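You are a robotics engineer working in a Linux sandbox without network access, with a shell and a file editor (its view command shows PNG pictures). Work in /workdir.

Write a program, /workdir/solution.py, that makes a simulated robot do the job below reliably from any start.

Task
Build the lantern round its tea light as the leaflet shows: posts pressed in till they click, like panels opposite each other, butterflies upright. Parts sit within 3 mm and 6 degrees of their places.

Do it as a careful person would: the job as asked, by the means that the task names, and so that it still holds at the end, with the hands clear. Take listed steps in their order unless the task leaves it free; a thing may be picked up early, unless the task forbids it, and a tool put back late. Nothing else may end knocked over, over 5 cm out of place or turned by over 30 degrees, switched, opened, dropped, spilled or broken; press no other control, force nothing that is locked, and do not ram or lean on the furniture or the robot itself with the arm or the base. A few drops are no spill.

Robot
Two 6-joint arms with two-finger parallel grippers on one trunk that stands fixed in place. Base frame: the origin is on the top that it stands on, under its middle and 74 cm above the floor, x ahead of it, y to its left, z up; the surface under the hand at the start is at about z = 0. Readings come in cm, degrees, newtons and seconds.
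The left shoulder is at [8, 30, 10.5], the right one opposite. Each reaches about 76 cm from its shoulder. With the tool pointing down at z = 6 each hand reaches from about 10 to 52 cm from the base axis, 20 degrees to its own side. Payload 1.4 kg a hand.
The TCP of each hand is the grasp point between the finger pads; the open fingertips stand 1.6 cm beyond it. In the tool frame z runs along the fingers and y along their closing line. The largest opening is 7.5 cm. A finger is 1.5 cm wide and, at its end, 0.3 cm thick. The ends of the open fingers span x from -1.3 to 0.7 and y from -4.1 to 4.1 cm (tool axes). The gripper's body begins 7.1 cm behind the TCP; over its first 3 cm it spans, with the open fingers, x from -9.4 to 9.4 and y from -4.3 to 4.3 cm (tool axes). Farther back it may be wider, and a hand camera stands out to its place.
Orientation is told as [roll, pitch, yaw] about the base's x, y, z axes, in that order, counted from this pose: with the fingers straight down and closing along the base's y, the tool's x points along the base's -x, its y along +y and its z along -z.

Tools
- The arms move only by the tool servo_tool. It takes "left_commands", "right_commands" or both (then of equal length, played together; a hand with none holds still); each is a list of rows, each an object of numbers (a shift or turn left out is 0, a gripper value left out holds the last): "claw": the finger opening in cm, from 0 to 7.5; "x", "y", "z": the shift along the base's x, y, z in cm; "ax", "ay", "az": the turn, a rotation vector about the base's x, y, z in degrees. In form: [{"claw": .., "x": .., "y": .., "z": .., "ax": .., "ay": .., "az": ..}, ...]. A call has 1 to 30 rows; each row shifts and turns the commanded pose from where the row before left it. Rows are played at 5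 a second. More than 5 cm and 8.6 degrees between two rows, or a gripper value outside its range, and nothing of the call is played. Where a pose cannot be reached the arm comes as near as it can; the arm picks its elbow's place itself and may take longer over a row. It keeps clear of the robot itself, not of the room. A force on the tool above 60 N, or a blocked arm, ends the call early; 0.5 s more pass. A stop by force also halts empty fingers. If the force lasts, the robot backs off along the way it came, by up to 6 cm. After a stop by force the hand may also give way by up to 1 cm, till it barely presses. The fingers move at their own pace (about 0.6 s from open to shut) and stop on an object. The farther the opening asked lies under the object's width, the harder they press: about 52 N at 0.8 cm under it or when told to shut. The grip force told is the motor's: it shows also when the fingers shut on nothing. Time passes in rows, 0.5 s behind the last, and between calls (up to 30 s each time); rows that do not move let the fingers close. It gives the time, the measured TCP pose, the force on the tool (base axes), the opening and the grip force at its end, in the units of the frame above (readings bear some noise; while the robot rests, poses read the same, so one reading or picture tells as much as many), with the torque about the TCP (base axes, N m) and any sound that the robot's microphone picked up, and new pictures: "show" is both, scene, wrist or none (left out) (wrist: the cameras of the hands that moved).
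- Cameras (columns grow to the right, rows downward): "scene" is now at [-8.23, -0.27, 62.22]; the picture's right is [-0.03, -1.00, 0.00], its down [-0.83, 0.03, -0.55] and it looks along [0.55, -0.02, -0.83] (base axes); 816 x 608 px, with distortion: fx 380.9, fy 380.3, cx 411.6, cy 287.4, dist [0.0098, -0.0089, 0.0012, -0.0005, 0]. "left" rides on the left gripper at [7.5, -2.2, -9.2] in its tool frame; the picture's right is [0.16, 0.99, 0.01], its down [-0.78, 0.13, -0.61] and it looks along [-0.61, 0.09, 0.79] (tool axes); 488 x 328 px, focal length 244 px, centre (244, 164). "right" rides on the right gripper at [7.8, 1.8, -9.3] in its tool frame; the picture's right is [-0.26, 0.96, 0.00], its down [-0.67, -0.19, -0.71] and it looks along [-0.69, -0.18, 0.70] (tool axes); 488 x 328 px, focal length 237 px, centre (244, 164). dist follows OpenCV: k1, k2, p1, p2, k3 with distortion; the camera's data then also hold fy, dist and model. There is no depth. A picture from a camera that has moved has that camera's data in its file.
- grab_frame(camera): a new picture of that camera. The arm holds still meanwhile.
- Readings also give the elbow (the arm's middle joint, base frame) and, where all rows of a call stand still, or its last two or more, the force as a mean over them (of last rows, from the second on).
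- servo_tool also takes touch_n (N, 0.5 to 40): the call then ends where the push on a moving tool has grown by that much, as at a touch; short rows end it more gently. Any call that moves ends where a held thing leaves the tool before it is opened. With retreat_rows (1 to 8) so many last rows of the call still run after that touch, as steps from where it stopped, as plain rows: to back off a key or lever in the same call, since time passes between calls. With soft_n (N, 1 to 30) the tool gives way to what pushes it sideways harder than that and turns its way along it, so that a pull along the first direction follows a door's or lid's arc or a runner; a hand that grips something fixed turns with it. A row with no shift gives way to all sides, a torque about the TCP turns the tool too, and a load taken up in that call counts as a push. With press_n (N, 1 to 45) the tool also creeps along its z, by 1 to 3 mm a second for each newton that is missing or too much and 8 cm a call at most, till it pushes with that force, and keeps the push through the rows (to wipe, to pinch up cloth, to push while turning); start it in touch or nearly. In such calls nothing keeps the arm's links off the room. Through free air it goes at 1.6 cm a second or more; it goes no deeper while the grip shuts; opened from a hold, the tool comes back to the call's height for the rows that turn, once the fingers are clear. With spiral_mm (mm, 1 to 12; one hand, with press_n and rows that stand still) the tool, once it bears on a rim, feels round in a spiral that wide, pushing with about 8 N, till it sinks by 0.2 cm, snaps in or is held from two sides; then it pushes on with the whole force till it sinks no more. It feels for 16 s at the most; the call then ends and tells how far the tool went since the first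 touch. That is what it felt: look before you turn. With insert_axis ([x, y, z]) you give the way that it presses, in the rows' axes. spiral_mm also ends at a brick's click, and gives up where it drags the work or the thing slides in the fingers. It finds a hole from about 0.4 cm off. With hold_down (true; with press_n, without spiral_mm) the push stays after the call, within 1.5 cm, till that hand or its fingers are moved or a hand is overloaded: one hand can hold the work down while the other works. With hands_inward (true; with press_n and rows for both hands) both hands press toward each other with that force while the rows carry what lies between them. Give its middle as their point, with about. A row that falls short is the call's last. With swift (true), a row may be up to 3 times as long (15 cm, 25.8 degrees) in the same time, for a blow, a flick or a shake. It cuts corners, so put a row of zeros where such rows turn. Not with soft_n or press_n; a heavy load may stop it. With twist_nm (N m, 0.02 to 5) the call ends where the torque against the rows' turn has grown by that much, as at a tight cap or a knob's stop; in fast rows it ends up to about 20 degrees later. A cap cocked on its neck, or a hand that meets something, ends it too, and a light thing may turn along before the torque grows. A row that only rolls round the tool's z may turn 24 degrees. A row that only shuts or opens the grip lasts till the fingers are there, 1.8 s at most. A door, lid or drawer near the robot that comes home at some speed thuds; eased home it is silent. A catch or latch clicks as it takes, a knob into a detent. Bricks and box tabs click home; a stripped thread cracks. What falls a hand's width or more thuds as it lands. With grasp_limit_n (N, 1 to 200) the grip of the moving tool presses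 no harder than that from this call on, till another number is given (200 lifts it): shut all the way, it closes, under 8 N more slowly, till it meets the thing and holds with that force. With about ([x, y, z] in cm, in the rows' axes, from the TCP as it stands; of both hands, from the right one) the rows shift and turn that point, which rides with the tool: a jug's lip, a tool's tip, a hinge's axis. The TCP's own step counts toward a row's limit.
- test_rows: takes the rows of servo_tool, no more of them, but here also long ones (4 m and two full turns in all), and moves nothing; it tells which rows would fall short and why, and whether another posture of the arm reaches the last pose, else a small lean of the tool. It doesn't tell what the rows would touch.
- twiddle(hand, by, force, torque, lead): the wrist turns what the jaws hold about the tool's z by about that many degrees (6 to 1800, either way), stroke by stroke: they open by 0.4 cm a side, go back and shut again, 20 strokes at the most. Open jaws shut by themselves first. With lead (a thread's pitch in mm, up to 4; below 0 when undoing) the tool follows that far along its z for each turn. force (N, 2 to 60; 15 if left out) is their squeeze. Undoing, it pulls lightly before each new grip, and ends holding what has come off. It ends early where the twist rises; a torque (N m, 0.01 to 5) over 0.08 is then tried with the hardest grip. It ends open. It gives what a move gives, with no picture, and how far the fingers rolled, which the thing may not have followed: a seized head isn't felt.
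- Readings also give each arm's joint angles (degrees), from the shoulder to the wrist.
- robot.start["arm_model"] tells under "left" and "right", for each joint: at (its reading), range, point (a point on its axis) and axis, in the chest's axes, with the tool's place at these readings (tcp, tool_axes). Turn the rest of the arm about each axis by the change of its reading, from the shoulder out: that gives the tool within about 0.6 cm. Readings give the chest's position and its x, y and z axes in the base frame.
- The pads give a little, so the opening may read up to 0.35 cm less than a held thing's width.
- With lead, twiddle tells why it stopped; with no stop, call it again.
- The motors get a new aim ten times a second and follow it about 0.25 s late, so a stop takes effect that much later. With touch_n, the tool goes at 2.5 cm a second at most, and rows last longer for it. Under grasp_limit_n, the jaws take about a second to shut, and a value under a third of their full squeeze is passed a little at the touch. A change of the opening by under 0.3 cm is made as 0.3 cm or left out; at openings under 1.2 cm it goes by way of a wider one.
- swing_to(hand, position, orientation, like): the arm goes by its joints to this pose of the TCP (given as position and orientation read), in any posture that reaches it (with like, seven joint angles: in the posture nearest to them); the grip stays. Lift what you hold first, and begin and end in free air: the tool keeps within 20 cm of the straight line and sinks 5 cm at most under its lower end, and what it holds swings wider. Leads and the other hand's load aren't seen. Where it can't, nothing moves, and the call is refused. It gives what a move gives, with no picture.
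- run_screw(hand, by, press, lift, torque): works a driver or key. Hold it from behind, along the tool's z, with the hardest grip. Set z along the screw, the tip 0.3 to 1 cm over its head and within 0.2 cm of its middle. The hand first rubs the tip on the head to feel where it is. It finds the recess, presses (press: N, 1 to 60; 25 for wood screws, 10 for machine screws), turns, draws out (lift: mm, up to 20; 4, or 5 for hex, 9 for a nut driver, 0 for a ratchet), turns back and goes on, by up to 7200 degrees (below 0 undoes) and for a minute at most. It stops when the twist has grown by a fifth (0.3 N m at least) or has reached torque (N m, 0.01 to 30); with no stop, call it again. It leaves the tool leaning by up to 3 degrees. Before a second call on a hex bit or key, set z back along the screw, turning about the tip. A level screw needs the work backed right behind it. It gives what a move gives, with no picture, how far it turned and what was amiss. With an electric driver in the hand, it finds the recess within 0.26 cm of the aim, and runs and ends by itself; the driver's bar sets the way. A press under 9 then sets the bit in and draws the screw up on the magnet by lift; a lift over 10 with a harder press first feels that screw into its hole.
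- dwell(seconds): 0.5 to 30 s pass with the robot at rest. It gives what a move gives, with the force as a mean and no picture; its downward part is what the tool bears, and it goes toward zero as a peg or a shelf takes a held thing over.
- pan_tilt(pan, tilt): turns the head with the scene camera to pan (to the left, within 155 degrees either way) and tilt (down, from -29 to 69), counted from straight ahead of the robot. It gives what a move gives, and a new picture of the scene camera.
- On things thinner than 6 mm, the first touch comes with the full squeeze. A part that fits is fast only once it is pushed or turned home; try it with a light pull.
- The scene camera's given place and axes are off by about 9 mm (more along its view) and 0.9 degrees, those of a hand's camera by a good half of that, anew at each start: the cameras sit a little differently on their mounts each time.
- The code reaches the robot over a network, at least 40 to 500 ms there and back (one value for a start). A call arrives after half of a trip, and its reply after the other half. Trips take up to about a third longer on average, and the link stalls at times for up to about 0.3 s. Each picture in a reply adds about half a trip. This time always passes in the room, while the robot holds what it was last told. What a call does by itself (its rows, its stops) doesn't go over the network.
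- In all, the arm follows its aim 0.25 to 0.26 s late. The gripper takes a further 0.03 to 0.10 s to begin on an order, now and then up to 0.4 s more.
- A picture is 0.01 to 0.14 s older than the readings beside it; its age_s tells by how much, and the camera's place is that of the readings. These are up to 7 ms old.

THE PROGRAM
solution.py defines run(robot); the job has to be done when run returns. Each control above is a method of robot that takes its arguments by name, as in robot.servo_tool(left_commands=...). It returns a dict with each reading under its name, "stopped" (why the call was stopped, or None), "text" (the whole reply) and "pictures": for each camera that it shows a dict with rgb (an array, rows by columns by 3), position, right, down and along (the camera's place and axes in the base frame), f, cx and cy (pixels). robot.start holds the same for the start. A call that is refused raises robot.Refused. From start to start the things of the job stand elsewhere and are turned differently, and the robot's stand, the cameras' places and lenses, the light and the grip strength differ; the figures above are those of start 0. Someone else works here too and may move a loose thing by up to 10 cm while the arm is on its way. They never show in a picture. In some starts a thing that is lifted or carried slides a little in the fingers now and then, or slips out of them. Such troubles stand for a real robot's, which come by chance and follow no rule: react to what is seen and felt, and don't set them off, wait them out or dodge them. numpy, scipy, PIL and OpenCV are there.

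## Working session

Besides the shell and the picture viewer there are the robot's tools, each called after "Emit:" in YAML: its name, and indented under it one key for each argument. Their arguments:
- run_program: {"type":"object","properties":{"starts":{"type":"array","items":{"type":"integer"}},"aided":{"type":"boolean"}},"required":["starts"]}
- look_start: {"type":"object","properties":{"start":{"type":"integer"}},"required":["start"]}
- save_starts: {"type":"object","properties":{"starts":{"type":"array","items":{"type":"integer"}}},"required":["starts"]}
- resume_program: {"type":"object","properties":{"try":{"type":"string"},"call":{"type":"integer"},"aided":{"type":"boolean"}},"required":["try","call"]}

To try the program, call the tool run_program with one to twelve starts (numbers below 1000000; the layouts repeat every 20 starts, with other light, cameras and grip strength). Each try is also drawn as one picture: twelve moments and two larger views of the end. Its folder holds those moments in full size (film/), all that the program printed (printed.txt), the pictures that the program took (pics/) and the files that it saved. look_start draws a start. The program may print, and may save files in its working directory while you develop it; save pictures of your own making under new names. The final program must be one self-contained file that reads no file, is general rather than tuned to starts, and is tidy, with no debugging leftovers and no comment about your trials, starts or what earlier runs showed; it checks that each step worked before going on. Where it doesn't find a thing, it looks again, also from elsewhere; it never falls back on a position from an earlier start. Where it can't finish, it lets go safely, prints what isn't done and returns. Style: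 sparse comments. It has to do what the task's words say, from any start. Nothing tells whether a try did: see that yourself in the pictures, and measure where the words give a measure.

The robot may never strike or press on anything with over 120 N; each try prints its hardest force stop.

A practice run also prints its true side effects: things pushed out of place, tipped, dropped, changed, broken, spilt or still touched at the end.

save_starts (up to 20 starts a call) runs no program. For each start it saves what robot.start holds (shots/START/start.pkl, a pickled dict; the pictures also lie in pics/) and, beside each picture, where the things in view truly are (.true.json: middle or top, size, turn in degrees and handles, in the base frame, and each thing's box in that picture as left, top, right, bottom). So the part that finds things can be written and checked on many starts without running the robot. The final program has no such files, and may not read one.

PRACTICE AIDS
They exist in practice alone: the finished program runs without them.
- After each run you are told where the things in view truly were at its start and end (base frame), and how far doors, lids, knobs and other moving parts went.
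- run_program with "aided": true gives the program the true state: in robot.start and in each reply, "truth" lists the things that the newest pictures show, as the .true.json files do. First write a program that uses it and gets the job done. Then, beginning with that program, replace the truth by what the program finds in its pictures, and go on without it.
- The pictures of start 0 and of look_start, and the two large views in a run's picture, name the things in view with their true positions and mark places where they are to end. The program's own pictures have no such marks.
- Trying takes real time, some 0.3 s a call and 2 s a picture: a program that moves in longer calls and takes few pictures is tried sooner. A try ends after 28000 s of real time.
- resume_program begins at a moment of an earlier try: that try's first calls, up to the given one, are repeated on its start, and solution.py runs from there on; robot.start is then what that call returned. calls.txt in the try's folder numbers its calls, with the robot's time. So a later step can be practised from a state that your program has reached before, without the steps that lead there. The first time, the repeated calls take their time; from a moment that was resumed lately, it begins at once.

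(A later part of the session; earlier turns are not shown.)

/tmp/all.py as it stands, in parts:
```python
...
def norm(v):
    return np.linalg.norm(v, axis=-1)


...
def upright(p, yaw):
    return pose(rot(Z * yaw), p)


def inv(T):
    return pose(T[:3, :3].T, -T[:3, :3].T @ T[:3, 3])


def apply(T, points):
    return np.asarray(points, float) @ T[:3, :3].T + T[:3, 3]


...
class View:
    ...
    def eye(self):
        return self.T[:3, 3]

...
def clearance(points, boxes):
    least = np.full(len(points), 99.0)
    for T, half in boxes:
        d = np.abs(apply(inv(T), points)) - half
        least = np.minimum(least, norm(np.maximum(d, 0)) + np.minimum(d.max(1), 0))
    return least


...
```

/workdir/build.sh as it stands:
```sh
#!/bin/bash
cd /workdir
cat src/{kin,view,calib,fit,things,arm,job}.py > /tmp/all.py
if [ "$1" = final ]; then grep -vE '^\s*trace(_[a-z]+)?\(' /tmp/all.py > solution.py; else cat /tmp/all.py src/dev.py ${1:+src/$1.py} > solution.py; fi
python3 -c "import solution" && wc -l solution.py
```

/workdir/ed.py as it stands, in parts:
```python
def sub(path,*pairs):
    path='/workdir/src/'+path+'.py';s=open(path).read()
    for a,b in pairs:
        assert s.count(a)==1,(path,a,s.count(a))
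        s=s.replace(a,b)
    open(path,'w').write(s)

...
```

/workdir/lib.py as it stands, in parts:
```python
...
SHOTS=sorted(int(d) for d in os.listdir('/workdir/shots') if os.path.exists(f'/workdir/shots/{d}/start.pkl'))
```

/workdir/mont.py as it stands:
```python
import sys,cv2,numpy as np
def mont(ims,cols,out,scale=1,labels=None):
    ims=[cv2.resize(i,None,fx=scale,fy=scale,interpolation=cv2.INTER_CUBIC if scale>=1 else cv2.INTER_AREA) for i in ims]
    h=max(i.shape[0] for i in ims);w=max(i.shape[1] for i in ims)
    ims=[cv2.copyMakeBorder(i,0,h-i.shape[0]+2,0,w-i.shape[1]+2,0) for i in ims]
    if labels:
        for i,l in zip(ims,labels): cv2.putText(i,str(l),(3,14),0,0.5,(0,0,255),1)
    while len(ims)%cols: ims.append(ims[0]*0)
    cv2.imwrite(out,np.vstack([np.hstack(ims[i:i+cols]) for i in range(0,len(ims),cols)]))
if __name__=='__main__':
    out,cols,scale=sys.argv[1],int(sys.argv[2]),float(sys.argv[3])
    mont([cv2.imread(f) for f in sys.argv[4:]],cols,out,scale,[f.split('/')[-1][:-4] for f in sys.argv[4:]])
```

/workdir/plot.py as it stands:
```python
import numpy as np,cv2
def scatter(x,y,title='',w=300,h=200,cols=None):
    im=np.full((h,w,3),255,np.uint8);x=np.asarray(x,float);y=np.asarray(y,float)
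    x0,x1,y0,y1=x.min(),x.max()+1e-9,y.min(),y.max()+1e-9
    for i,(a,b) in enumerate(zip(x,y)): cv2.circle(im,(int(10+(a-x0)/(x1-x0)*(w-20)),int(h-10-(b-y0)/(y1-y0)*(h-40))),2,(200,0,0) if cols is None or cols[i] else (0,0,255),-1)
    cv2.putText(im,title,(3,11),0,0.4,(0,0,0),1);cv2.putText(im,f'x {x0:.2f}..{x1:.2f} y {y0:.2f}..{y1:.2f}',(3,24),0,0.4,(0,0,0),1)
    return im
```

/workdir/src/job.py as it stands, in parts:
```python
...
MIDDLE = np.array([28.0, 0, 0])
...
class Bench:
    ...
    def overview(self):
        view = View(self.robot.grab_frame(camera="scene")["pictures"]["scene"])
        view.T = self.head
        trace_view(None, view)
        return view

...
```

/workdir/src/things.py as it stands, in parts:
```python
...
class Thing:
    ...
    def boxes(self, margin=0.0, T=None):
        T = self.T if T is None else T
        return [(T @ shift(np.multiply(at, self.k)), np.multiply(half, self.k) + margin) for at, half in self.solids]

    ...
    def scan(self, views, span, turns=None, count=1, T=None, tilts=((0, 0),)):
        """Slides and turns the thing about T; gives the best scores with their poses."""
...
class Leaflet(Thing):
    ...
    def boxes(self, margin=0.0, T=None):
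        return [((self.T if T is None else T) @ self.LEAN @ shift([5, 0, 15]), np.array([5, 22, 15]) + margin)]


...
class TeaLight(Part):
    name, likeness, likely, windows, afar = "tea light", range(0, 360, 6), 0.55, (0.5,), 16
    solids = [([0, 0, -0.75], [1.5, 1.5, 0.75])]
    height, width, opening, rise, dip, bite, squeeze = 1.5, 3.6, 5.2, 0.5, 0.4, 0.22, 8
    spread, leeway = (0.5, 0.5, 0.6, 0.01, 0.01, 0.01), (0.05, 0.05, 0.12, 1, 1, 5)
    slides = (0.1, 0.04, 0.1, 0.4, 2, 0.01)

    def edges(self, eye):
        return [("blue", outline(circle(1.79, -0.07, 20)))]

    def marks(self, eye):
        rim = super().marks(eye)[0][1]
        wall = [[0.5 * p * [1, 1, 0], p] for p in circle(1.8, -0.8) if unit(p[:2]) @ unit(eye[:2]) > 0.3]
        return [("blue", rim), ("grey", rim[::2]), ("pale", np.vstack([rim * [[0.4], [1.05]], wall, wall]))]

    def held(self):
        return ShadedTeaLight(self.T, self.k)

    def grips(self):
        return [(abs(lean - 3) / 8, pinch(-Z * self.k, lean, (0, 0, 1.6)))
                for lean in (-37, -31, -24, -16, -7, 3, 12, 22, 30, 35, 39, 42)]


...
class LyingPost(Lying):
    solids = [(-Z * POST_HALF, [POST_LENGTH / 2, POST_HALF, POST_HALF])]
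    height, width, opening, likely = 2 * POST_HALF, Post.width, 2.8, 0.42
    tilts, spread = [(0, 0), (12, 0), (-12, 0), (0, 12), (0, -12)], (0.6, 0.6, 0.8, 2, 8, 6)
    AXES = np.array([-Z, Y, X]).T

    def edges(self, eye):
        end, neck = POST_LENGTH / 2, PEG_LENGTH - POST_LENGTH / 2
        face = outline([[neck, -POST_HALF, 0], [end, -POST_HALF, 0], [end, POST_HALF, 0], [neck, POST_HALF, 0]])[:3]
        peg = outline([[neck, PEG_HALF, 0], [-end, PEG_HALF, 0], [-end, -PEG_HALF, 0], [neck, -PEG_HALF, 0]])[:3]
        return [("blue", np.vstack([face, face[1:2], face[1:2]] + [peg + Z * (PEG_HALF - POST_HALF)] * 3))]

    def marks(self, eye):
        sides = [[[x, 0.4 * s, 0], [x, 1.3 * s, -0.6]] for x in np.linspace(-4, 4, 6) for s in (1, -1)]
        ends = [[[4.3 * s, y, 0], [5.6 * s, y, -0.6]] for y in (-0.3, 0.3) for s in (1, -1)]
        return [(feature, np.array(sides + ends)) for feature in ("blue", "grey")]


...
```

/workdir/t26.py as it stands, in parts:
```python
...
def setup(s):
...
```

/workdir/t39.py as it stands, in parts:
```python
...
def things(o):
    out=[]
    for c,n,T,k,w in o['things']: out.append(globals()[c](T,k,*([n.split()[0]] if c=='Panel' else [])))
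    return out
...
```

```bash
cd /workdir && cat src/view.py src/fit.py src/dev.py src/drop1.py
```

```text
# ---------------------------------------------------------------- pictures


def blur(image, sigma):
    return cv2.GaussianBlur(image, (0, 0), sigma)


def grow(mask, pixels):
    kernel = cv2.getStructuringElement(cv2.MORPH_ELLIPSE, (2 * abs(pixels) + 1,) * 2)
    return (cv2.dilate if pixels > 0 else cv2.erode)(mask.astype(np.uint8), kernel) > 0


def sample(image, uv):
    flat = np.nan_to_num(uv.reshape(-1, 2)).astype(np.float32)
    n = len(flat)
    flat = np.vstack([flat, np.zeros((-n % 256 + 256, 2), np.float32)]).reshape(-1, 256, 2)
    out = cv2.remap(image, flat, None, cv2.INTER_LINEAR, borderMode=cv2.BORDER_REPLICATE)
    return out.reshape((-1,) + image.shape[2:])[:n].reshape(uv.shape[:-1] + image.shape[2:])


class View:
    """A picture with its camera's pose T (axes: right, down, along)."""

    def __init__(self, picture):
        self.rgb = np.ascontiguousarray(picture["rgb"])
        self.h, self.w = self.rgb.shape[:2]
        self.f = picture["f"]
        self.K = np.array([[self.f, 0, picture["cx"] - 0.5],
                           [0, picture.get("fy", self.f), picture["cy"] - 0.5], [0, 0, 1]])
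        self.dist = np.array(picture.get("dist", np.zeros(5)), float)
        u, _, vt = np.linalg.svd(np.array([picture[k] for k in ("right", "down", "along")]).T)
        self.told = pose(u @ vt, picture["position"])
        self.T = self.tool = self.told
        self.located = True
        self.log = np.log(self.rgb.astype(np.float32) + 10)
        soft = blur(self.log, 0.8)
        self.colour = blur(self.rgb.astype(np.float32), 0.6)
        self.pale = self.colour @ np.float32([0.55, 0, 0.45])
        self.blue = self.colour @ np.float32([0, 0, 1])
        self.wood = self.colour @ np.float32([1, -0.3, -0.7])
        self.teal = self.colour @ np.float32([-1.3, 0.5, 0.5])
        self.purple = self.colour @ np.float32([0.35, -1.15, 0.65])
        self.dyed = np.maximum(self.teal, self.purple)
        self.hand = np.zeros((self.h, self.w), np.float32)
        self.light = soft.mean(2)
        self.tint = np.dstack([soft[..., 1] - soft[..., 0], soft[..., 1] - soft[..., 2]])
        self.grey = -100 * norm(self.tint)

    @property
    def eye(self):
        return self.T[:3, 3]

    def project(self, points):
        c = (points - self.eye) @ self.T[:3, :3]
        xy = c[..., :2] / np.maximum(c[..., 2:], 0.1)
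        if self.dist.any():
            k1, k2, p1, p2, k3 = self.dist
            x, y = np.clip(xy[..., 0], -2, 2), np.clip(xy[..., 1], -2, 2)
            r = np.minimum(x * x + y * y, 3)
            xy = xy * (1 + r * (k1 + r * (k2 + r * k3)))[..., None] + np.stack(
                [2 * p1 * x * y + p2 * (r + 2 * x * x), p1 * (r + 2 * y * y) + 2 * p2 * x * y], -1)
        return xy * self.K[[0, 1], [0, 1]] + self.K[:2, 2]

    def bearings(self, uv):
        uv = np.asarray(uv, float)
        xy = cv2.undistortPoints(uv.reshape(-1, 1, 2), self.K, self.dist).reshape(uv.shape)
        return unit(np.concatenate([xy, np.ones_like(xy[..., :1])], -1))

    def on_level(self, uv, z):
        d = self.bearings(uv) @ self.T[:3, :3].T
        return self.eye + d * (z - self.eye[2]) / np.minimum(d[..., 2:], -1e-3)

    def inside(self, uv, margin=2):
        return ((uv >= margin) & (uv <= np.array([self.w, self.h]) - 1 - margin)).all(-1)

    def shows(self, points):
        uv = self.project(points)
        clear = (sample(self.hand, uv) < 0.5) | (apply(inv(self.tool), points)[..., 0] > 0.6)
        return clear & self.inside(uv, 3) & ((points - self.eye) @ self.T[:3, 2] > 1)


def commonest(tints):
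    counts, ea, eb = np.histogram2d(*tints.T, bins=100, range=[[-1.5, 1.5]] * 2)
    i, j = np.unravel_index(np.argmax(blur(counts, 1.0)), counts.shape)
    return np.array([ea[i], eb[j]]) + 0.015


PITCH = 2.0


class Grid:
    """The lines of the cutting mat in one picture; they tell where its camera truly is."""

    def __init__(self, view):
        self.view = view
        self.rays = self.normals = np.zeros((0, 3))
        view.mat = np.zeros((view.h, view.w), bool)
        tint = blur(view.tint, 1.2)
        v, u = np.mgrid[0:view.h:4, 0:view.w:4]
        ground = view.on_level(np.dstack([u, v]), 0.0)
        green = (norm(ground - [25, 0, 0]) < 32) & (tint[v, u, 0] > 0.08) & (tint[v, u, 0] < 0.95)
        green &= view.light[v, u] > np.log(62)
        if green.sum() < 100:
            return
        view.mat_tint = commonest(tint[v, u][green])
        view.mat = norm(tint - view.mat_tint) < 0.09 + 0.1 * view.mat_tint[0]
        g = blur(view.log.mean(2), 0.9)
        gx, gy, xx, yy, xy = (cv2.Sobel(g, cv2.CV_32F, *o) / s for o, s in
                              (((1, 0), 8), ((0, 1), 8), ((2, 0), 4), ((0, 2), 4), ((1, 1), 4)))
        angle = 0.5 * np.arctan2(-2 * blur(xy, 1.5), blur(yy - xx, 1.5))
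        nx, ny = np.cos(angle), np.sin(angle)
        curve = -(xx * nx * nx + 2 * xy * nx * ny + yy * ny * ny)
        step = (gx * nx + gy * ny) / np.maximum(curve, 1e-6)
        ridge = grow(view.mat, -2) & (curve > 0.003) & (curve < 0.09) & (np.abs(step) < 0.55)
        ridge[:2], ridge[-2:], ridge[:, :2], ridge[:, -2:] = False, False, False, False
        if ridge.sum() < 150:
            return
        strength = np.hypot(2 * blur(xy, 1.5), blur(yy - xx, 1.5)) * curve
        v, u = np.nonzero(ridge & (strength > np.percentile(strength[ridge], 35)))
        n = np.stack([nx[v, u], ny[v, u]], 1)
        uv = np.stack([u, v], 1) + n * step[v, u, None]
        self.rays = view.bearings(uv)
        self.normals = unit(np.cross(self.rays, view.bearings(uv + n[:, ::-1] * [1, -1])))

    def level(self, R):
        """Turns the camera's axes R (in the mat's frame) till the lines run along x and y."""
        for width in (0.15, 0.12, 0.1, 0.08, 0.06, 0.05, 0.05, 0.05):
            n = self.normals @ R.T
            along = np.eye(3)[np.argmin(np.abs(n[:, :2]), 1)]
            r = (n * along).sum(1)
            w = np.exp(-0.5 * (r / width) ** 2) * (self.rays @ R[2] < -0.4)
            J = np.cross(n, along)
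            R = rot(np.degrees(np.linalg.solve((J.T * w) @ J + np.eye(3), -1.5 * (J.T * w) @ r))) @ R
        return R

    def crossings(self, T):
        d = self.rays @ T[:3, :3].T
        keep = d[:, 2] < -0.35
        d, n = d[keep], self.normals[keep] @ T[:3, :3].T
        axis = np.argmax(np.abs(n[:, :2]), 1)
        keep = np.abs(n[:, :2]).min(1) < 0.25 * np.abs(n[:, :2]).max(1)
        d, axis = d[keep], axis[keep]
        far = -T[2, 3] / d[:, 2]
        return d, axis, far, T[axis, 3] + far * d[np.arange(len(d)), axis]

    def lock(self, T, stretch, turns=(0.0,)):
        """The height, heading and phase near T at which the lines fall in step."""
        best = (-1.0, T)
        scales = np.exp(np.arange(-stretch, stretch, 0.006))
        for turn in turns:
            R = rot(Z * turn) @ T[:3, :3]
            d, axis, _, u = self.crossings(pose(R, [0, 0, T[2, 3]]))
            every = max(1, len(u) // 2000)
            d, axis, u = d[::every], axis[::every], u[::every]
            waves = np.exp(2j * np.pi / PITCH * np.outer(scales, u)) * d[:, 2] ** 2
            sums = np.stack([waves[:, axis == k].sum(1) for k in (0, 1)], 1)
            k = np.argmax(np.abs(sums).sum(1))
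            if np.abs(sums[k]).sum() > best[0]:
                xy = T[:2, 3] + wrap(-np.angle(sums[k]) * PITCH / (2 * np.pi) - T[:2, 3], PITCH)
                best = (np.abs(sums[k]).sum(), pose(R, np.r_[xy, T[2, 3] * scales[k]]))
        return best[1]

    def refine(self, T):
        """The pose that puts the lines on the lattice, its information and the share that fits."""
        for width in (2.5, 2.0, 1.5, 1.2, 1.0, 0.8, 0.6, 0.5, 0.5):
            d, axis, far, u = self.crossings(T)
            m = np.eye(3)[axis]
            m[:, 2] = -d[np.arange(len(d)), axis] / d[:, 2]
            pixels = self.view.f / (far * norm(m))
            r = wrap(u, PITCH) * pixels
            J = np.hstack([m, np.radians(far[:, None] * np.cross(d, m))]) * pixels[:, None]
            w = np.exp(-0.5 * (r / np.minimum(width, 0.17 * PITCH * pixels)) ** 2) * (PITCH * pixels > 5)
            H = (J.T * w) @ J
            T = nudge(T, np.linalg.solve(H + np.eye(6), -(J.T * w) @ r))
        wide = PITCH * pixels > 5
        hits = (np.abs(r) < 0.6) - 1.2 / (PITCH * pixels)
        share = min(hits[wide & (axis == k)].sum() / ((wide & (axis == k)).sum() + 60) for k in (0, 1))
        return T, H, share

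    def locate(self, T):
        """The camera's pose in the mat's frame, begun from T, with its information; or None."""
        if len(self.rays) < 100:
            return None
        found = self.refine(self.lock(T, 0.04))
        if found[2] < 0.6:
            levelled = pose(self.level(T[:3, :3]), T[:3, 3])
            other = self.refine(self.lock(levelled, 0.16, (-1.2, -0.6, 0, 0.6, 1.2)))
            found = max(found, self.refine(other[0]), key=lambda f: f[2])
        found[0][:2, 3] = T[:2, 3] + wrap(found[0][:2, 3] - T[:2, 3], PITCH)
        return found if found[2] > 0.35 else None

    def heading(self):
        n = self.normals @ self.view.T[:3, :3].T
        return np.degrees(np.angle(np.exp(4j * np.arctan2(n[:, 1], n[:, 0])).sum())) / 4


# ---------------------------------------------------------------- fitting edge models

CORNERS = np.array([[1.0, 1, 0], [-1, 1, 0], [-1, -1, 0], [1, -1, 0]])


def outline(points, sign=1):
    """Edges round a face, each as: one end, the other end, a point on its brighter side."""
    a = np.asarray(points, float)
    b = np.roll(a, -1, 0)
    return np.stack([a, b, (a + b) / 2 + sign * 0.1 * unit(a.mean(0) - (a + b) / 2)], 1)


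def circle(radius, z, count=16):
    a = np.arange(count) * 2 * np.pi / count
    return np.stack([radius * np.cos(a), radius * np.sin(a), np.full(count, z)], 1)


def behind(eye, points, boxes):
    """Which points a box (its pose, its half sizes) hides from the eye."""
    hidden = np.zeros(len(points), bool)
    for T, half in boxes:
        e, p = apply(inv(T), eye), apply(inv(T), points)
        d = np.where(np.abs(p - e) < 1e-9, 1e-9, p - e)
        a, b = (-np.asarray(half) - e) / d, (np.asarray(half) - e) / d
        enter, leave = np.minimum(a, b).max(1), np.maximum(a, b).min(1)
        hidden |= (enter < leave) & (enter < 0.998) & (leave > 0)
    return hidden


class Sight:
    """The edges of a model (a function of its parameters) as one view should show them."""

    def __init__(self, view, edges, image, boxes=None, contrast=6.0):
        self.view, self.edges, self.image = view, edges, image
        self.boxes, self.contrast = boxes, contrast

    def points(self, x):
        edges = self.edges(x)[self.edge]
        return edges[:, 0] + self.along[:, None] * (edges[:, 1] - edges[:, 0])

    def lay(self, x):
        view = self.view
        ends = view.project(self.edges(x))
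        counts = np.clip(np.round(norm(ends[:, 1] - ends[:, 0]) / 2.0 - 0.5), 1, 40).astype(int)
        self.edge = np.repeat(np.arange(len(ends)), counts)
        self.along = np.concatenate([(np.arange(n) + 1) / (n + 1) for n in counts])
        normal = unit(ends[:, 1] - ends[:, 0])[:, ::-1] * [1, -1]
        normal *= np.where(((ends[:, 2] - ends[:, 0]) * normal).sum(1) < 0, -1, 1)[:, None]
        points = self.points(x)
        uv = view.project(points)
        keep = view.shows(points)
        if self.boxes:
            keep &= ~behind(view.eye, points, self.boxes(x))
        self.edge, self.along, self.uv = self.edge[keep], self.along[keep], uv[keep]
        self.normal = normal[self.edge]

    def slopes(self, uv, normal):
        d = sample(self.image, uv + 0.7 * normal) - sample(self.image, uv - 0.7 * normal)
        return d if self.image.ndim == 2 else norm(d)

    def support(self, x):
        s = self.slopes(self.view.project(self.points(x)), self.normal)
        return s / (np.abs(s) + 2 * self.contrast)

    def match(self, x, reach):
        self.lay(x)
        steps = np.arange(-np.ceil(2 * reach) - 1, np.ceil(2 * reach) + 2) / 2
        normal = self.normal[:, None]
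        s = self.slopes(self.uv[:, None] + steps[:, None] * normal, normal)
        before, here, after = s[:, :-2], s[:, 1:-1], s[:, 2:]
        peaks = (here >= before) & (here > after) & (here > self.contrast)
        score = peaks * np.sqrt(np.abs(here)) * np.exp(-0.5 * (steps[1:-1] / reach) ** 2)
        at = np.arange(len(s)), np.argmax(score, 1)
        fine = 0.25 * (after - before)[at] / np.maximum((2 * here - before - after)[at], 1e-6)
        self.found = self.uv + (steps[1:-1][at[1]] + np.clip(fine, -0.5, 0.5))[:, None] * self.normal
        self.weight = peaks[at] * np.abs(here[at]) / (np.abs(here[at]) + self.contrast)

    def misses(self, x):
        return ((self.view.project(self.points(x)) - self.found) * self.normal).sum(1)


class Fit:
    """Draws a model's edges onto those in the pictures; x is held to its start by the given spread."""

    def __init__(self, sights, x, spread, reaches=(5, 3, 2, 1.5), prior=None):
        x = np.array(x, float)
        prior = x.copy() if prior is None else np.asarray(prior, float)
        n = len(x)
        hold = np.r_[spread, [0.4] * len(sights)] ** -2.0
        bleed = np.zeros(len(sights))
        for reach in reaches:
            rows, misses = [], []
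            for k, s in enumerate(sights):
                s.match(x, reach)
                r = s.misses(x)
                J = np.zeros((len(r), len(hold)))
                for i in range(n):
                    J[:, i] = (s.misses(x + 1e-3 * np.eye(n)[i]) - r) / 1e-3
                J[:, n + k] = s.image.ndim == 2
                rows.append(J)
                misses.append(r)
            J, r0 = np.vstack(rows), np.concatenate(misses)
            weight = np.concatenate([s.weight for s in sights])
            step = np.r_[np.zeros(n), bleed]
            for width in (0.8, 0.6, 0.45, 0.35):
                r = r0 + J @ step
                w = 3 * weight / (1 + (r / (width * reach)) ** 2) ** 2
                H = (J.T * w) @ J + np.diag(hold)
                step -= np.linalg.solve(H, (J.T * w) @ r + hold * (step + np.r_[x - prior, 0 * bleed]))
            x, bleed = x + step[:n], step[n:]
        good = (weight > 0) & (np.abs(r0 + J @ step) < 0.8)
        for s, part in zip(sights, np.split(good, np.cumsum([len(m) for m in misses]))):
            s.good = part
        self.x, self.cover = x, np.linalg.inv(H)[:n, :n]
        self.count, self.share = int(good.sum()), good.sum() / (len(good) + 3)


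def silhouette(eye, corners):
    """The edges that bound a convex body as the eye sees it, each with the body's middle as third point."""
    middle = corners.mean(0)
    rays = (corners - eye) @ np.linalg.svd([middle - eye])[2].T
    ring = corners[cv2.convexHull(np.float32(rays[:, 1:] / rays[:, :1]), returnPoints=False).ravel()]
    return np.stack([ring, np.roll(ring, -1, 0), np.broadcast_to(middle, ring.shape)], 1)


def block(middle, half):
    return np.array(list(product((-1, 1), repeat=3))) * half + middle




import pickle,time,traceback
np.set_printoptions(linewidth=250,suppress=True,precision=2)
LOG=[];OUT=[None];PUSH=[];JOB=[None]
def trace(*a):
    if OUT[0]: print(*[round(float(x),2) if isinstance(x,(float,np.floating)) else x for x in a],file=OUT[0],flush=True)
_vi=View.__init__
def _init(self,p): _vi(self,p);self.pic=p
View.__init__=_init
_bi=Bench.__init__
def _binit(self,r): JOB[0]=self;_bi(self,r)
Bench.__init__=_binit
def trace_view(arm,v):
    j=JOB[0];th=[(type(t).__name__,t.name,t.T.copy(),t.k,w.name) for w in j.things for t in (w,*w.parts)]
    o=dict(pic=v.pic,T=v.T,things=th,hold=getattr(j,'hold',None),located=v.located)
    if arm: o.update(hand=arm.hand,mount=arm.model.mount,open=arm.opening,q=arm.q,truth=arm.reply.get('truth'))
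    LOG.append(o);trace('view',len(LOG)-1,arm.hand if arm else 'scene',v.located,arm.reply['t'] if arm else '')
def trace_push(arm,f):
    PUSH.append((arm.side,arm.aim,arm.q,arm.force,arm.reply[arm.hand+'_moment'],f))
    trace('push',f,arm.force,arm.tool[:3,3],[l for l in arm.reply['text'].split('\n') if l.startswith('heard')])
_run=run
def run(robot):
    OUT[0]=open('out.txt','w');t=time.process_time()
    try: _run(robot)
    except Exception: trace(traceback.format_exc());print(traceback.format_exc()[-150:])
    finally: trace('cpu',time.process_time()-t);pickle.dump(LOG,open('log.pkl','wb'));pickle.dump(PUSH,open('push.pkl','wb'))


def _run(robot):
    b=Builder(robot);b.survey();rng=np.random.default_rng(int(abs(robot.start['left_position'][0])*1000));k=b.lantern.k
    posts=[p for p in b.rack.parts if isinstance(p,Post)];pans=[p for p in b.rack.parts if isinstance(p,Panel)];D=[]
    sock=shift((CORNERS[0]*SOCKET+Z*POST_TOP)*k);side=shift(np.array([0,SOCKET,BASE_TOP+Panel.height])*k)
    for parts,seat,key in (([b.tea_light],shift(Z*2.9),'light'),([posts[1]],sock,'post'),([posts[2]],sock,'post'),([pans[3]],side,'teal'),([pans[0]],side,'purple'),([b.roof],shift(Z*14.7),'lantern roof')):
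        try:
            b.take(*b.choose(b.source(parts),seat));arm,part=b.busy,b.held
            way=arm.route(arm.reach(b.vantage(arm,apply(b.lantern.T,Z*2.9),part.afar)),b.obstacles(arm))
            n=int(rng.integers(1,len(way)+1));arm.follow(way[:n]);z=(arm.tool@b.hold@part.foot)[:3,3]
            arm.grip(part.width+0.6);b.held,arm.load=None,np.zeros((0,3));arm.line(shift(Z*4)@arm.tool);b.park(arm)
            r=robot.grab_frame(camera='scene');v=b.overview();LOG[-1]['truth']=r['truth'];i=len(LOG)-1
            z0=[t for t in robot.start['truth'] if t['name'].endswith('base')][0]['foot_top_z'][0]
            old=[t['centre'] for t in robot.start['truth']]+[d[1]['centre'] for d in D]
            new=[t for t in r['truth'] if key in t['name'] and min(norm(np.subtract(t['centre'],c)) for c in old)>0.9]
            trace('FELL',key,z,[(t['centre'],t['tilt'],np.subtract(t['foot_top_z'],z0)) for t in new])
            for t in new[:1]:
                c=np.array(t['centre'])-Z*z0;D.append((i,t))
                for turn in (40,-40): b.close_up(c,23,turn)
        except (Failed,robot.Refused) as e: trace('TROUBLE',e)
    pickle.dump(D,open('drops.pkl','wb'));b.leave()
```

```bash
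cd /workdir && cat src/calib.py lib.py ed.py t39.py dl.py t26.py
```

```text
# ---------------------------------------------------------------- where an arm truly is


def read_pose(reply, hand):
    R = Rotation.from_euler("xyz", reply[hand + "_orientation"], degrees=True).as_matrix()
    return pose(R @ DOWN, reply[hand + "_position"])


def carry(arm):
    """How a small shift and turn look from a point that lies arm away."""
    A = np.eye(6)
    A[:3, 3:] = np.radians(np.cross(np.eye(3), arm)).T
    return A


def finger_edges(opening):
    edges = []
    for s in (1, -1):
        tip, knee, root, nail, heel, back = np.array(
            [[0.51, 0.28, 1.53], [0.587, 0.734, -1.24], [0.59, 2.313, -5], [0.51, 0, 1.53],
             [-0.85, 0.02, 1.14], [-4.46, 0.21, -3]]) * [1, s, 1] + Y * s * opening / 2
        edges += [[tip, knee, tip + Y * s], [knee, root, knee + Y * s], [nail, tip, tip + Z]]
        edges += [[heel, back, heel - Y * s]] * (opening > 2.5)
    return np.array(edges)


def hand_mask(view, opening):
    mask = np.zeros((view.h, view.w), np.uint8)
    blade = np.array([[0.55, 0, 1.6], [0.55, 0.3, 1.6], [-0.5, 0, 1.6], [0.6, 0.75, -1.2], [-7.5, 0.4, -7], [0.6, 0, -7]])
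    heel = np.array([[0.6, 0.75, -1.2], [0.6, 2.4, -5], [0.7, 2.7, -7.2], [0.6, 0, -7], [0.6, 0, -1.2]])
    parts = [part * [1, s, 1] + Y * s * opening / 2 for part in (blade, heel) for s in (1, -1)]
    for part in parts + [[[0.9, y, z] for y in (-6.5, 6.5) for z in (-6.7, -12)]]:
        cv2.fillConvexPoly(mask, cv2.convexHull(view.project(apply(view.tool, part)).round().astype(np.int32)), 1)
    return grow(mask, 2).astype(np.float32)


class Calibration:
    """Joint offsets, camera mount, stand and wrist sag, filtered from the hand camera's true poses."""

    SPREAD = np.r_[1.5, 0.6, 0.7, 3, 3, 3, [0.6] * 3, [0.4] * 3, 2.5, 2.5, 1, 0.3, 0.6, 1.5, 0.012, 0.012]
    SLOP = np.array([0.1, 0.05, 0.05, 0.1, 0.1, 0.08])

    def __init__(self, side, mount):
        self.side, self.told_mount = side, mount
        self.x = np.r_[np.zeros(16), -0.9, 0, 0.035, 0.05]
        self.P = np.diag(self.SPREAD ** 2)
        self.play, self.backlash = np.zeros(6), np.array([0.14, 0.05, 0.03, 0.03, 0.08, 0.08])
        self.local = np.zeros((3, 6))
        self.fixes = 0

    @property
    def mount(self):
        return nudge(self.told_mount, self.x[6:12])

    @property
    def stand(self):
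        return pose(rot(self.x[15:18]), self.x[12:15])

    def see_fingers(self, view, opening):
        """Learns the camera's mount from the fingers' outline; tells whether it was seen."""
        kept, view.T = view.T, np.eye(4)
        grey = view.colour.mean(2)
        x = self.x[6:12].copy()

        def edges(m):
            return apply(inv(nudge(self.told_mount, m)), finger_edges(opening))

        rough = Sight(view, edges, blur(np.minimum(grey, 115), 2.0))
        rough.lay(x)
        steps = np.mgrid[-10:11, -10:11, -10:11].reshape(3, -1).T * 0.17
        uv = view.project(rough.points(x)[::2] - (steps @ self.told_mount[:3, :3])[:, None])
        x[:3] += steps[np.argmax(rough.slopes(uv, rough.normal[::2]).sum(1))]
        fit = Fit([Sight(view, lambda m: edges(np.r_[m, x[3:]]), grey)], x[:3], [1] * 3, (4, 2))
        fit = Fit([Sight(view, edges, grey)], np.r_[fit.x, x[3:]], [1] * 6, (2, 1.5, 1.5))
        view.T = kept
        if fit.share < 0.7:
            return False
        gain = self.P[:, 6:12] @ np.linalg.inv(self.P[6:12, 6:12] + 4 * fit.cover + np.eye(6) * 0.03 ** 2)
        self.x += gain @ (fit.x - self.x[6:12])
        self.P -= gain @ self.P[6:12]
        return True

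    def moved(self, dq):
        self.play = np.clip(self.play - dq, -self.backlash, self.backlash)

    def learn_backlash(self, q, surprise):
        flank = self.play / self.backlash
        if norm(q - self.local[0]) < 6:
            crossed = flank - self.local[2]
            trace("play", crossed, surprise, self.backlash)
            self.backlash = np.clip(self.backlash + crossed * np.clip(surprise, -0.4, 0.4) / 12, 0.01, 0.3)
            self.play = flank * self.backlash

    def levers(self, q):
        places, turns, T = chain(self.side, q)
        return (turns * np.cross(apply(T, [-3, 0, -11]) - places, -Z)).sum(1)[3:5]

    def offsets(self, q, local=True):
        d = self.x[:6] + self.play
        d[3:5] += self.x[18:] * self.levers(q)
        return d + local * self.local[1] * np.exp(-(norm(q - self.local[0]) / 40) ** 2)

    def tool(self, q, local=True):
        return self.stand @ forward(self.side, q + self.offsets(q, local))

    def joints(self, T):
        q = inverse(self.side, inv(self.stand) @ T)
        return None if q is None else q - self.offsets(q - self.x[:6])

    def camera(self, q):
        """The camera's pose and how it changes with the unknowns."""
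        tool = self.tool(q, False)
        T = tool @ self.mount
        J = np.zeros((6, 20))
        J[:, :6] = (carry(T[:3, 3] - tool[:3, 3]) @ np.kron(np.eye(2), self.stand[:3, :3])
                    @ jacobian(self.side, q + self.offsets(q, False)))
        J[:, 6:12] = np.kron(np.eye(2), tool[:3, :3])
        J[:, 12:18] = carry(T[:3, 3] - self.x[12:15])
        J[:, 18:] = J[:, 3:5] * self.levers(q)
        return T, J

    def place(self, view, q, mat, landmark=None):
        """Gives the view its true pose and learns from it; tells whether the grid was read."""
        T, J = self.camera(q)
        slop = (J[:, :6] * self.SLOP ** 2) @ J[:, :6].T + np.eye(6) * 0.025 ** 2
        view.T = T
        grid, found = Grid(view), None
        leans = [(0, 0)] + [(a, b) for a in (-4, 4) for b in (-4, 4)] * (self.fixes < 3)
        for a, b in leans:
            found = grid.locate(inv(mat) @ nudge(T, np.r_[0, 0, 0, a, b, 0]))
            if found is not None:
                break
        view.located = False
        if found is not None:
            turn = np.kron(np.eye(2), mat[:3, :3])
            seen, noise = mat @ found[0], turn @ np.linalg.inv(found[1] + np.eye(6)) @ turn.T
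            view.T, view.tool = seen, seen @ inv(self.mount)
            cells = landmark(view) if landmark else np.zeros(3)
            if cells is not None:
                seen = shift(cells) @ seen
                e = gap(seen, T)
                view.located = e @ np.linalg.solve(J @ self.P @ J.T + slop + noise, e) < 150
        if view.located:
            before = self.x.copy()
            doubt = max(1.0, e @ np.linalg.solve(J @ self.P @ J.T + slop + noise, e) / 10) ** 2
            doubt *= 1 if norm(q - self.local[0]) > 10 else 30
            for _ in range(3):
                gain = self.P @ J.T @ np.linalg.inv(J @ self.P @ J.T + doubt * (slop + noise))
                self.x = before + gain @ (gap(seen, T) + J @ (self.x - before))
                T, J = self.camera(q)
            keep = np.eye(20) - gain @ J
            self.P = keep @ self.P @ keep.T + doubt * gain @ (slop + noise) @ gain.T
            T = nudge(T, slop @ np.linalg.solve(slop + noise, gap(seen, T)))
            true = inverse(self.side, inv(self.stand) @ T @ inv(self.mount))
            if true is not None:
                self.learn_backlash(q, true - q - self.offsets(q))
                self.local = np.array([q, true - q - self.offsets(q, False), self.play / self.backlash])
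            self.fixes += 1
        view.tool = self.tool(q)
        view.T = view.tool @ self.mount
        return view.located


exec(''.join(open(f'/workdir/src/{n}.py').read() for n in ('kin','view','calib','fit','things','arm','job','dev')))
import pickle,time,json,glob,os,sys
from mont import mont
from plot import scatter
np.set_printoptions(linewidth=200,suppress=True,precision=2)
def mk(o):
    v=View(o['pic']);v.T=o['T']
    if 'mount' in o: v.tool=o['T']@inv(o['mount'])
    return v
def crop(v,c,hw,hh,k,segs=(),pts=(),gain=1.0,cols=None):
    M=np.array([[k,0,(hw-c[0])*k],[0,k,(hh-c[1])*k]],float)
    im=cv2.warpAffine(np.clip(v.rgb[...,::-1]*gain,0,255).astype(np.uint8),M,(int(2*hw*k),int(2*hh*k)),flags=cv2.INTER_CUBIC)
    f=lambda uv:tuple(np.clip((M@np.r_[uv,1])*16,-1e6,1e6).astype(int).tolist())
    for s in segs:
        a,b=v.project(np.array(s));cv2.line(im,f(a),f(b),(0,0,255),1,cv2.LINE_AA,4)
    for p in pts: cv2.circle(im,f(p),16,(0,255,255),-1,cv2.LINE_AA,4)
    return im
def scene(s):
    st=pickle.load(open(f'/workdir/shots/{s}/start.pkl','rb'));v=View(st['pictures']['scene']);g=Grid(v);M=upright([0,0,0],g.heading());v.T=M@g.locate(inv(M)@v.T)[0]
    return v,json.load(open(f'/workdir/shots/{s}/pics/000_scene.true.json'))['things']
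SHOTS=sorted(int(d) for d in os.listdir('/workdir/shots') if os.path.exists(f'/workdir/shots/{d}/start.pkl'))
def sub(path,*pairs):
    path='/workdir/src/'+path+'.py';s=open(path).read()
    for a,b in pairs:
        assert s.count(a)==1,(path,a,s.count(a))
        s=s.replace(a,b)
    open(path,'w').write(s)

def swap(path,a,b,new):
    path='/workdir/src/'+path+'.py';s=open(path).read()
    i=s.index(a);j=s.index(b,i) if b else len(s)
    open(path,'w').write(s[:i]+new+s[j:])
from dl import *
import lib
key=sys.argv[1];ims=[]
def things(o):
    out=[]
    for c,n,T,k,w in o['things']: out.append(globals()[c](T,k,*([n.split()[0]] if c=='Panel' else [])))
    return out
for name,O,t,c,k in drops(key):
    v=mkv(O[0]);th=things(O[0])
    m={'post':lambda:LyingPost(Post(np.eye(4),k)),'panel':lambda:LyingPanel(Panel(np.eye(4),k,t['name'].split()[0])),'light':lambda:TeaLight(np.eye(4),k)}[key]()
    for x in th:
        if isinstance(x,(Part,Leaflet)):
            for T,h in x.boxes(0.15): cv2.fillConvexPoly(v.hand,cv2.convexHull(v.project(apply(T,block(0,h))).round().astype(np.int32)),1)
    t0=time.time();F=m.scan([v],38,count=4,T=shift(MIDDLE+Z*(m.height+1)));t1=time.time()
    o=f"{name} tilt {t['tilt']} z {c[2]:.1f} "+' '.join(f'{s:.2f}/{norm((T[:3,3]-c)[:2]):.0f}' for s,T in F)
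    m.T=min((T for s,T in F),key=lambda T:norm(T[:3,3]-c))
    if norm(m.T[:3,3]-c)>4: m.T=shift([*c[:2]+1,m.height+1]);o+=' MISSED'
    hid=[b for x in th if isinstance(x,Part) for b in x.boxes(.05)];a,b=mkv(O[1]),mkv(O[2]);S=[];lib.trace=lambda *x:S.append(x)
    ok=m.spot(a,3,hid);t2=time.time();e1=apply(m.T,-Z*m.height/2)-c;m.sighting=a;ok2=m.confirm(b,hid)
    print(o,ok,ok2,[round(float(s[3 if s[0]=='spot' else 1]),2) for s in S],e1,apply(m.T,-Z*m.height/2)-c,'tilt %.0f'%np.degrees(np.arccos(m.T[2,0])),'%.1f %.1fs'%(t1-t0,t2-t1))
    ims.append(cv2.resize(crop(b,b.project(c),70,70,3,[e[:2] for f,E in m.edges(apply(inv(m.T),b.eye)) for e in apply(m.T,E*k)]),(240,240),interpolation=cv2.INTER_AREA))
ims+=[ims[0]*0]*10;cv2.imwrite(f'v/{key}.png',np.vstack([np.hstack(ims[:5]),np.hstack(ims[5:10])][:1+(len(ims)>15)]))
from lib import *
def mkv(o):
    v=mk(o)
    if 'q' in o: T,tool=v.T,v.tool;v.T,v.tool=o['mount'],np.eye(4);v.hand=hand_mask(v,o['open']);v.T,v.tool=T,tool
    return v
def drops(key,pat='019'):
    for r in sorted(glob.glob(f'runs/{pat}_*')):
        L=pickle.load(open(r+'/log.pkl','rb'));z0=[t for o in L for t in o.get('truth') or [] if t['name'].endswith('base')][0]
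        for i,t in pickle.load(open(r+'/drops.pkl','rb')):
            if key in t['name'] and i+2<len(L):
                lan=[x for x in L[i]['things'] if x[0]=='Lantern'][0]
                yield r[14:]+':%d'%i,L[i:i+3],t,np.array(t['centre'])-np.r_[z0['centre'][:2],z0['foot_top_z'][0]]+lan[2][:3,3],lan[3]
from lib import *
from multiprocessing import Pool
cv2.setNumThreads(1)
class Fake:
    def __init__(s,st): s.start=st
    def grab_frame(s,camera): return s.start
def setup(s):
    st=pickle.load(open(f'shots/{s}/start.pkl','rb'));b=Builder(Fake(st));T=json.load(open(f'shots/{s}/pics/000_scene.true.json'))['things']
    z0=T[0]['foot_top_z'][0];k=T[0]['size'][0]/10;b.lantern=Lantern(upright([*T[0]['centre'][:2],0],T[0]['yaw']),k);parts=[]
    for a in b.arms: a.model.x[14]=-z0;a.q=inverse(a.side,tool_pose([26, 44 * a.side, 17], 30 * a.side, 12))
    for t in T:
        if 'yaw' not in t: continue
        P=upright([*t['centre'][:2],t['foot_top_z'][1]-z0],t['yaw']);n=t['name']
        if n.endswith('post'): parts.append(Post(P,k))
        if n.endswith('panel'): parts.append(Panel(P,k,n.split()[0]))
        if n.endswith('light'): b.tea_light=TeaLight(P,k)
        if n=='lantern roof': b.roof=Roof(P,k)
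        if n.endswith('rack'): b.rack=Rack(P@shift(-Z*2.2*k),k)
        if n.endswith('leaflet'): leaf=Leaflet(upright([*t['centre'][:2],0],t['yaw']+90)@shift([-t['size'][1]/2,0,0]))
    b.rack.parts=parts;b.things=[b.lantern,b.rack,b.tea_light,b.roof,leaf]
    return b,k
def f(p): return '---' if len(p)==1 else f"{p[1].hand[0]}{p[0]:.1f}/{np.degrees(np.arcsin(p[3][0,2])):.0f}"
def g(b,q,p): return f(p)+('' if len(p)==1 else f"/{-apply(p[3],PAD)[2]:.0f}")
def one(s):
    b,k=setup(s);parts=b.rack.parts;tea,roof=b.tea_light,b.roof;o=f'{s:2d}';t0=time.time()
    def put(part,p):
        for g in (b.things,b.rack.parts):
            if part in g: g.remove(part)
        part.T=b.lantern.T@p[4];b.lantern.parts.append(part);b.busy=p[1]
    b.busy=b.arms[1];p=b.plan(tea,shift(Z*2.91*k));o+=' tea '+f(p)+''.join('-' if b.vantage(a,tea.T[:3,3],23) is None else '+' for a in b.arms)
    if len(p)>1: put(tea,p)
    seats=sorted([shift((c*SOCKET+Z*POST_TOP)*k) for c in CORNERS],key=lambda T:-norm((b.lantern.T@T)[:2,3]-[6,30]));o+=' posts';b.busy=b.arms[0]
    for seat in seats:
        p,part=min(((b.plan(q,seat),q) for q in parts if q.name=='post'),key=lambda x:x[0][0]);o+=f(p)[0];put(part,p)
    pan=sorted(parts,key=lambda p:p.T[0,3]);b.busy=b.arms[0]
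    for yaw in (0,180,90,270): o+=' |'+' '.join(g(b,q,b.plan(q,upright([0,0,0],yaw)@shift(np.array([0,SOCKET,9.66])*k))) for q in (pan[0],pan[3]))
    b.busy=b.arms[1]
    return o+' roof '+f(b.plan(roof,shift(Z*14.75*k)))
if __name__=='__main__':
    for o in Pool(2).imap(one,[int(a) for a in sys.argv[1:]] or [s for s in SHOTS if s<20]): print(o)
```

```bash
cd /workdir && cat > t40.py <<'EOF'
from t26 import *
import lib
def one(s):
    b,k=setup(s);v=b.overview();true=b.tea_light.T.copy();b.things.remove(b.tea_light)
    part=TeaLight(np.eye(4),k)
    found=part.scan([v],38,count=12,T=upright(MIDDLE+Z*(part.height+1)*k,0))
    found=[(sc,T) for sc,T in found if clearance(T[None,:3,3]*[1,1,.4],b.boxes(part))[0]>1.5 and all(apply(inv(o.T),T[:3,3])[0]<0 for o in b.things if isinstance(o,Leaflet))]
    return f"{s} z{true[2,3]:.1f} "+' '.join(f"{sc:.2f}/{norm((T-true)[:2,3]):.0f}" for sc,T in found[:3])
if __name__=='__main__':
    print(' | '.join(Pool(2).map(one,SHOTS)))
EOF
nproc; time python3 t40.py
```

```text
2
0 z2.5 0.80/2 0.53/37 0.51/21 | 1 z2.6 0.77/1 0.52/58 | 2 z2.5 0.80/1 0.52/54 0.48/22 | 3 z2.5 0.79/2 0.55/8 0.53/20 | 4 z2.6 0.79/2 0.52/5 0.50/56 | 5 z2.7 0.70/1 0.49/66 0.47/5 | 6 z2.5 0.79/2 0.53/19 0.50/53 | 7 z2.5 0.77/2 0.56/24 0.56/24 | 8 z2.7 0.50/68 | 9 z2.7 0.81/0 0.53/17 0.51/63 | 10 z2.5 0.78/1 0.51/5 0.51/19 | 11 z2.6 0.76/2 0.51/66 | 12 z2.7 0.76/1 0.49/59 | 13 z2.6 0.77/1 0.50/58 0.49/8 | 14 z2.7 0.78/2 0.52/35 0.51/54 | 15 z2.5 0.76/2 0.52/59 0.51/35 | 16 z2.6 0.79/1 0.52/19 0.52/18 | 17 z2.6 0.80/1 0.52/16 0.51/16 | 19 z2.5 0.79/1 0.52/63 | 20 z2.5 0.78/1 0.50/52 | 21 z2.6 0.77/1 0.53/5 0.53/59 | 22 z2.5 0.79/2 0.52/4 0.51/54 | 23 z2.5 0.78/2 0.55/55 0.51/50 | 24 z2.6 0.79/1 0.52/54 0.51/20 | 25 z2.7 0.71/1 0.48/66 | 26 z2.5 0.76/2 0.53/18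 | 27 z2.5 0.78/2 0.54/24 0.52/31 | 28 z2.7 0.51/68 | 29 z2.7 0.80/1 0.53/16 0.52/64 | 30 z2.5 0.79/1 0.49/19 0.49/54 | 31 z2.6 0.77/2 0.53/68 | 32 z2.7 0.79/2 0.50/32 0.50/59 | 33 z2.6 0.78/1 0.49/59 0.47/9 | 34 z2.7 0.79/2 0.56/44 0.52/57 | 35 z2.5 0.77/0 0.50/58 | 36 z2.6 0.77/1 0.49/58 0.48/4 | 37 z2.6 0.53/17 0.52/64 0.52/14 | 39 z2.5 0.77/1 0.49/62 0.48/9 | 40 z2.5 0.78/1 0.53/4 0.50/52 | 41 z2.6 0.78/1 0.51/58 | 42 z2.5 0.78/2 0.56/5 0.50/57 | 43 z2.5 0.78/2 0.50/64 0.48/28 | 44 z2.6 0.77/1 0.50/54 0.50/19 | 45 z2.7 0.70/1 0.50/5 | 46 z2.5 0.78/2 0.56/32 0.53/19 | 47 z2.5 0.77/2 0.51/62 | 48 z2.7 0.49/68 0.47/3 | 49 z2.7 0.79/0 0.52/17 0.50/62 | 50 z2.5 0.78/1 0.52/5 0.50/54 | 51 z2.6 0.76/1 0.50/67 | 52 z2.7 0.75/4 0.61/15 0.50/56 | 53 z2.6 0.78/1 0.51/58 | 54 z2.7 0.79/1 0.50/54 | 55 z2.5 0.77/1 0.52/57 0.50/22 | 56 z2.6 0.78/1 0.52/57 0.51/4 | 57 z2.6 0.83/1 0.53/61 0.52/16
real	0m7.047s
user	0m11.664s
sys	0m1.471s
```

```bash
cd /workdir && python3 - <<'EOF'
from ed import *
sub('things',('"tea light", range(0, 360, 6), 0.55','"tea light", range(0, 360, 6), 0.58'),('Post.width, 2.8, 0.42','Post.width, 2.8, 0.52'))
EOF
./build.sh && rm -rf src_v5 && cp -r src src_v5 && cat s1.py seg.sh v1.py
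```

```text
1951 solution.py
import sys,glob,re
# per-step summary of a batch
for d in sorted(glob.glob(f'runs/{sys.argv[1]}_*')):
    o=[];t0=0;dips=0;v=0;pl='';sl=[]
    for l in open(d+'/out.txt'):
        if l.startswith('view'): v=l.split()[1]
        if l.startswith('DIP'): dips+=1
        if l.startswith('PLAN'): pl=('L' if 'left' in l else 'R')+str(round(float(l.split()[-1])))
        if l.startswith('slide') and abs(float(l.split()[1]))>0.27: sl.append(l.split()[1])
        if l.startswith('gauge'):
            g=[float(x) for x in re.findall(r'-?\d+\.?\d*',l)]
            if g[0]>=0.6 and (max(map(abs,g[2:5]))>0.3 or abs(g[6])>3): sl.append(f'g{v}:{g[2]:.1f},{g[4]:.1f},{g[6]:.0f}')
        if l.startswith('DONE'):
            t=float(l.split()[-1]);o.append(f"{l.split()[1][:4]}@{v} {pl} {t-t0:.0f}s/{dips}"+(' '+' '.join(sl[:4]) if sl else ''));t0=t;dips=0;sl=[]
        if l.startswith(('TROUBLE','STOP','Trace')): o.append(f'!!{v}:'+l.strip()[:70])
    print(d[5:],' | '.join(o))
#!/bin/bash
# seg.sh run from to [exclude-pattern]
awk "/^view $2 /{p=1} /^view $3 /{p=0} p" runs/$1/out.txt | grep -v "^play${4:+\\|$4}" | sed -E 's/ +/ /g; s/\[ /[/g' | cut -c1-130 | awk '/^view/{printf "\n%s%s%s ",$2,substr($3,1,1),($4=="True"?"":"?");next} {printf "%s; ",$0}'; echo
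from lib import *
# usage: v1.py rundir i j k ... : montage of logged views with the models drawn in
def draw(o,k=1.6):
    v=mk(o);segs=[]
    cls={c.__name__:c for c in (Leaflet,Lantern,Rack,Post,TeaLight,Roof)}
    for c,n,T,kk,w in o['things']:
        t=Panel(T,kk,n.split()[0]) if c=='Panel' else cls[c](T,kk)
        for f,e in t.edges(apply(inv(T),v.eye)/kk):
            e=apply(T,e*kk)
            segs+=[s[:2] for s in e if ((s[:2]-v.eye)@v.T[:3,2]>1).all()]
    return crop(v,(v.w/2,v.h/2),v.w/2,v.h/2,k*488/v.w,segs)
if __name__=='__main__':
    L=pickle.load(open(f'runs/{sys.argv[1]}/log.pkl','rb'))
    ims=[cv2.resize(draw(L[int(i)]),(780,524)) for i in sys.argv[2:]]
    for im,i in zip(ims,sys.argv[2:]): cv2.putText(im,i,(5,25),0,0.9,(0,255,255),2)
    while len(ims)%2 and len(ims)>1: ims.append(ims[0]*0)
    cv2.imwrite('v/a.png',np.vstack([np.hstack(ims[i:i+2]) for i in range(0,len(ims),2)]))
```

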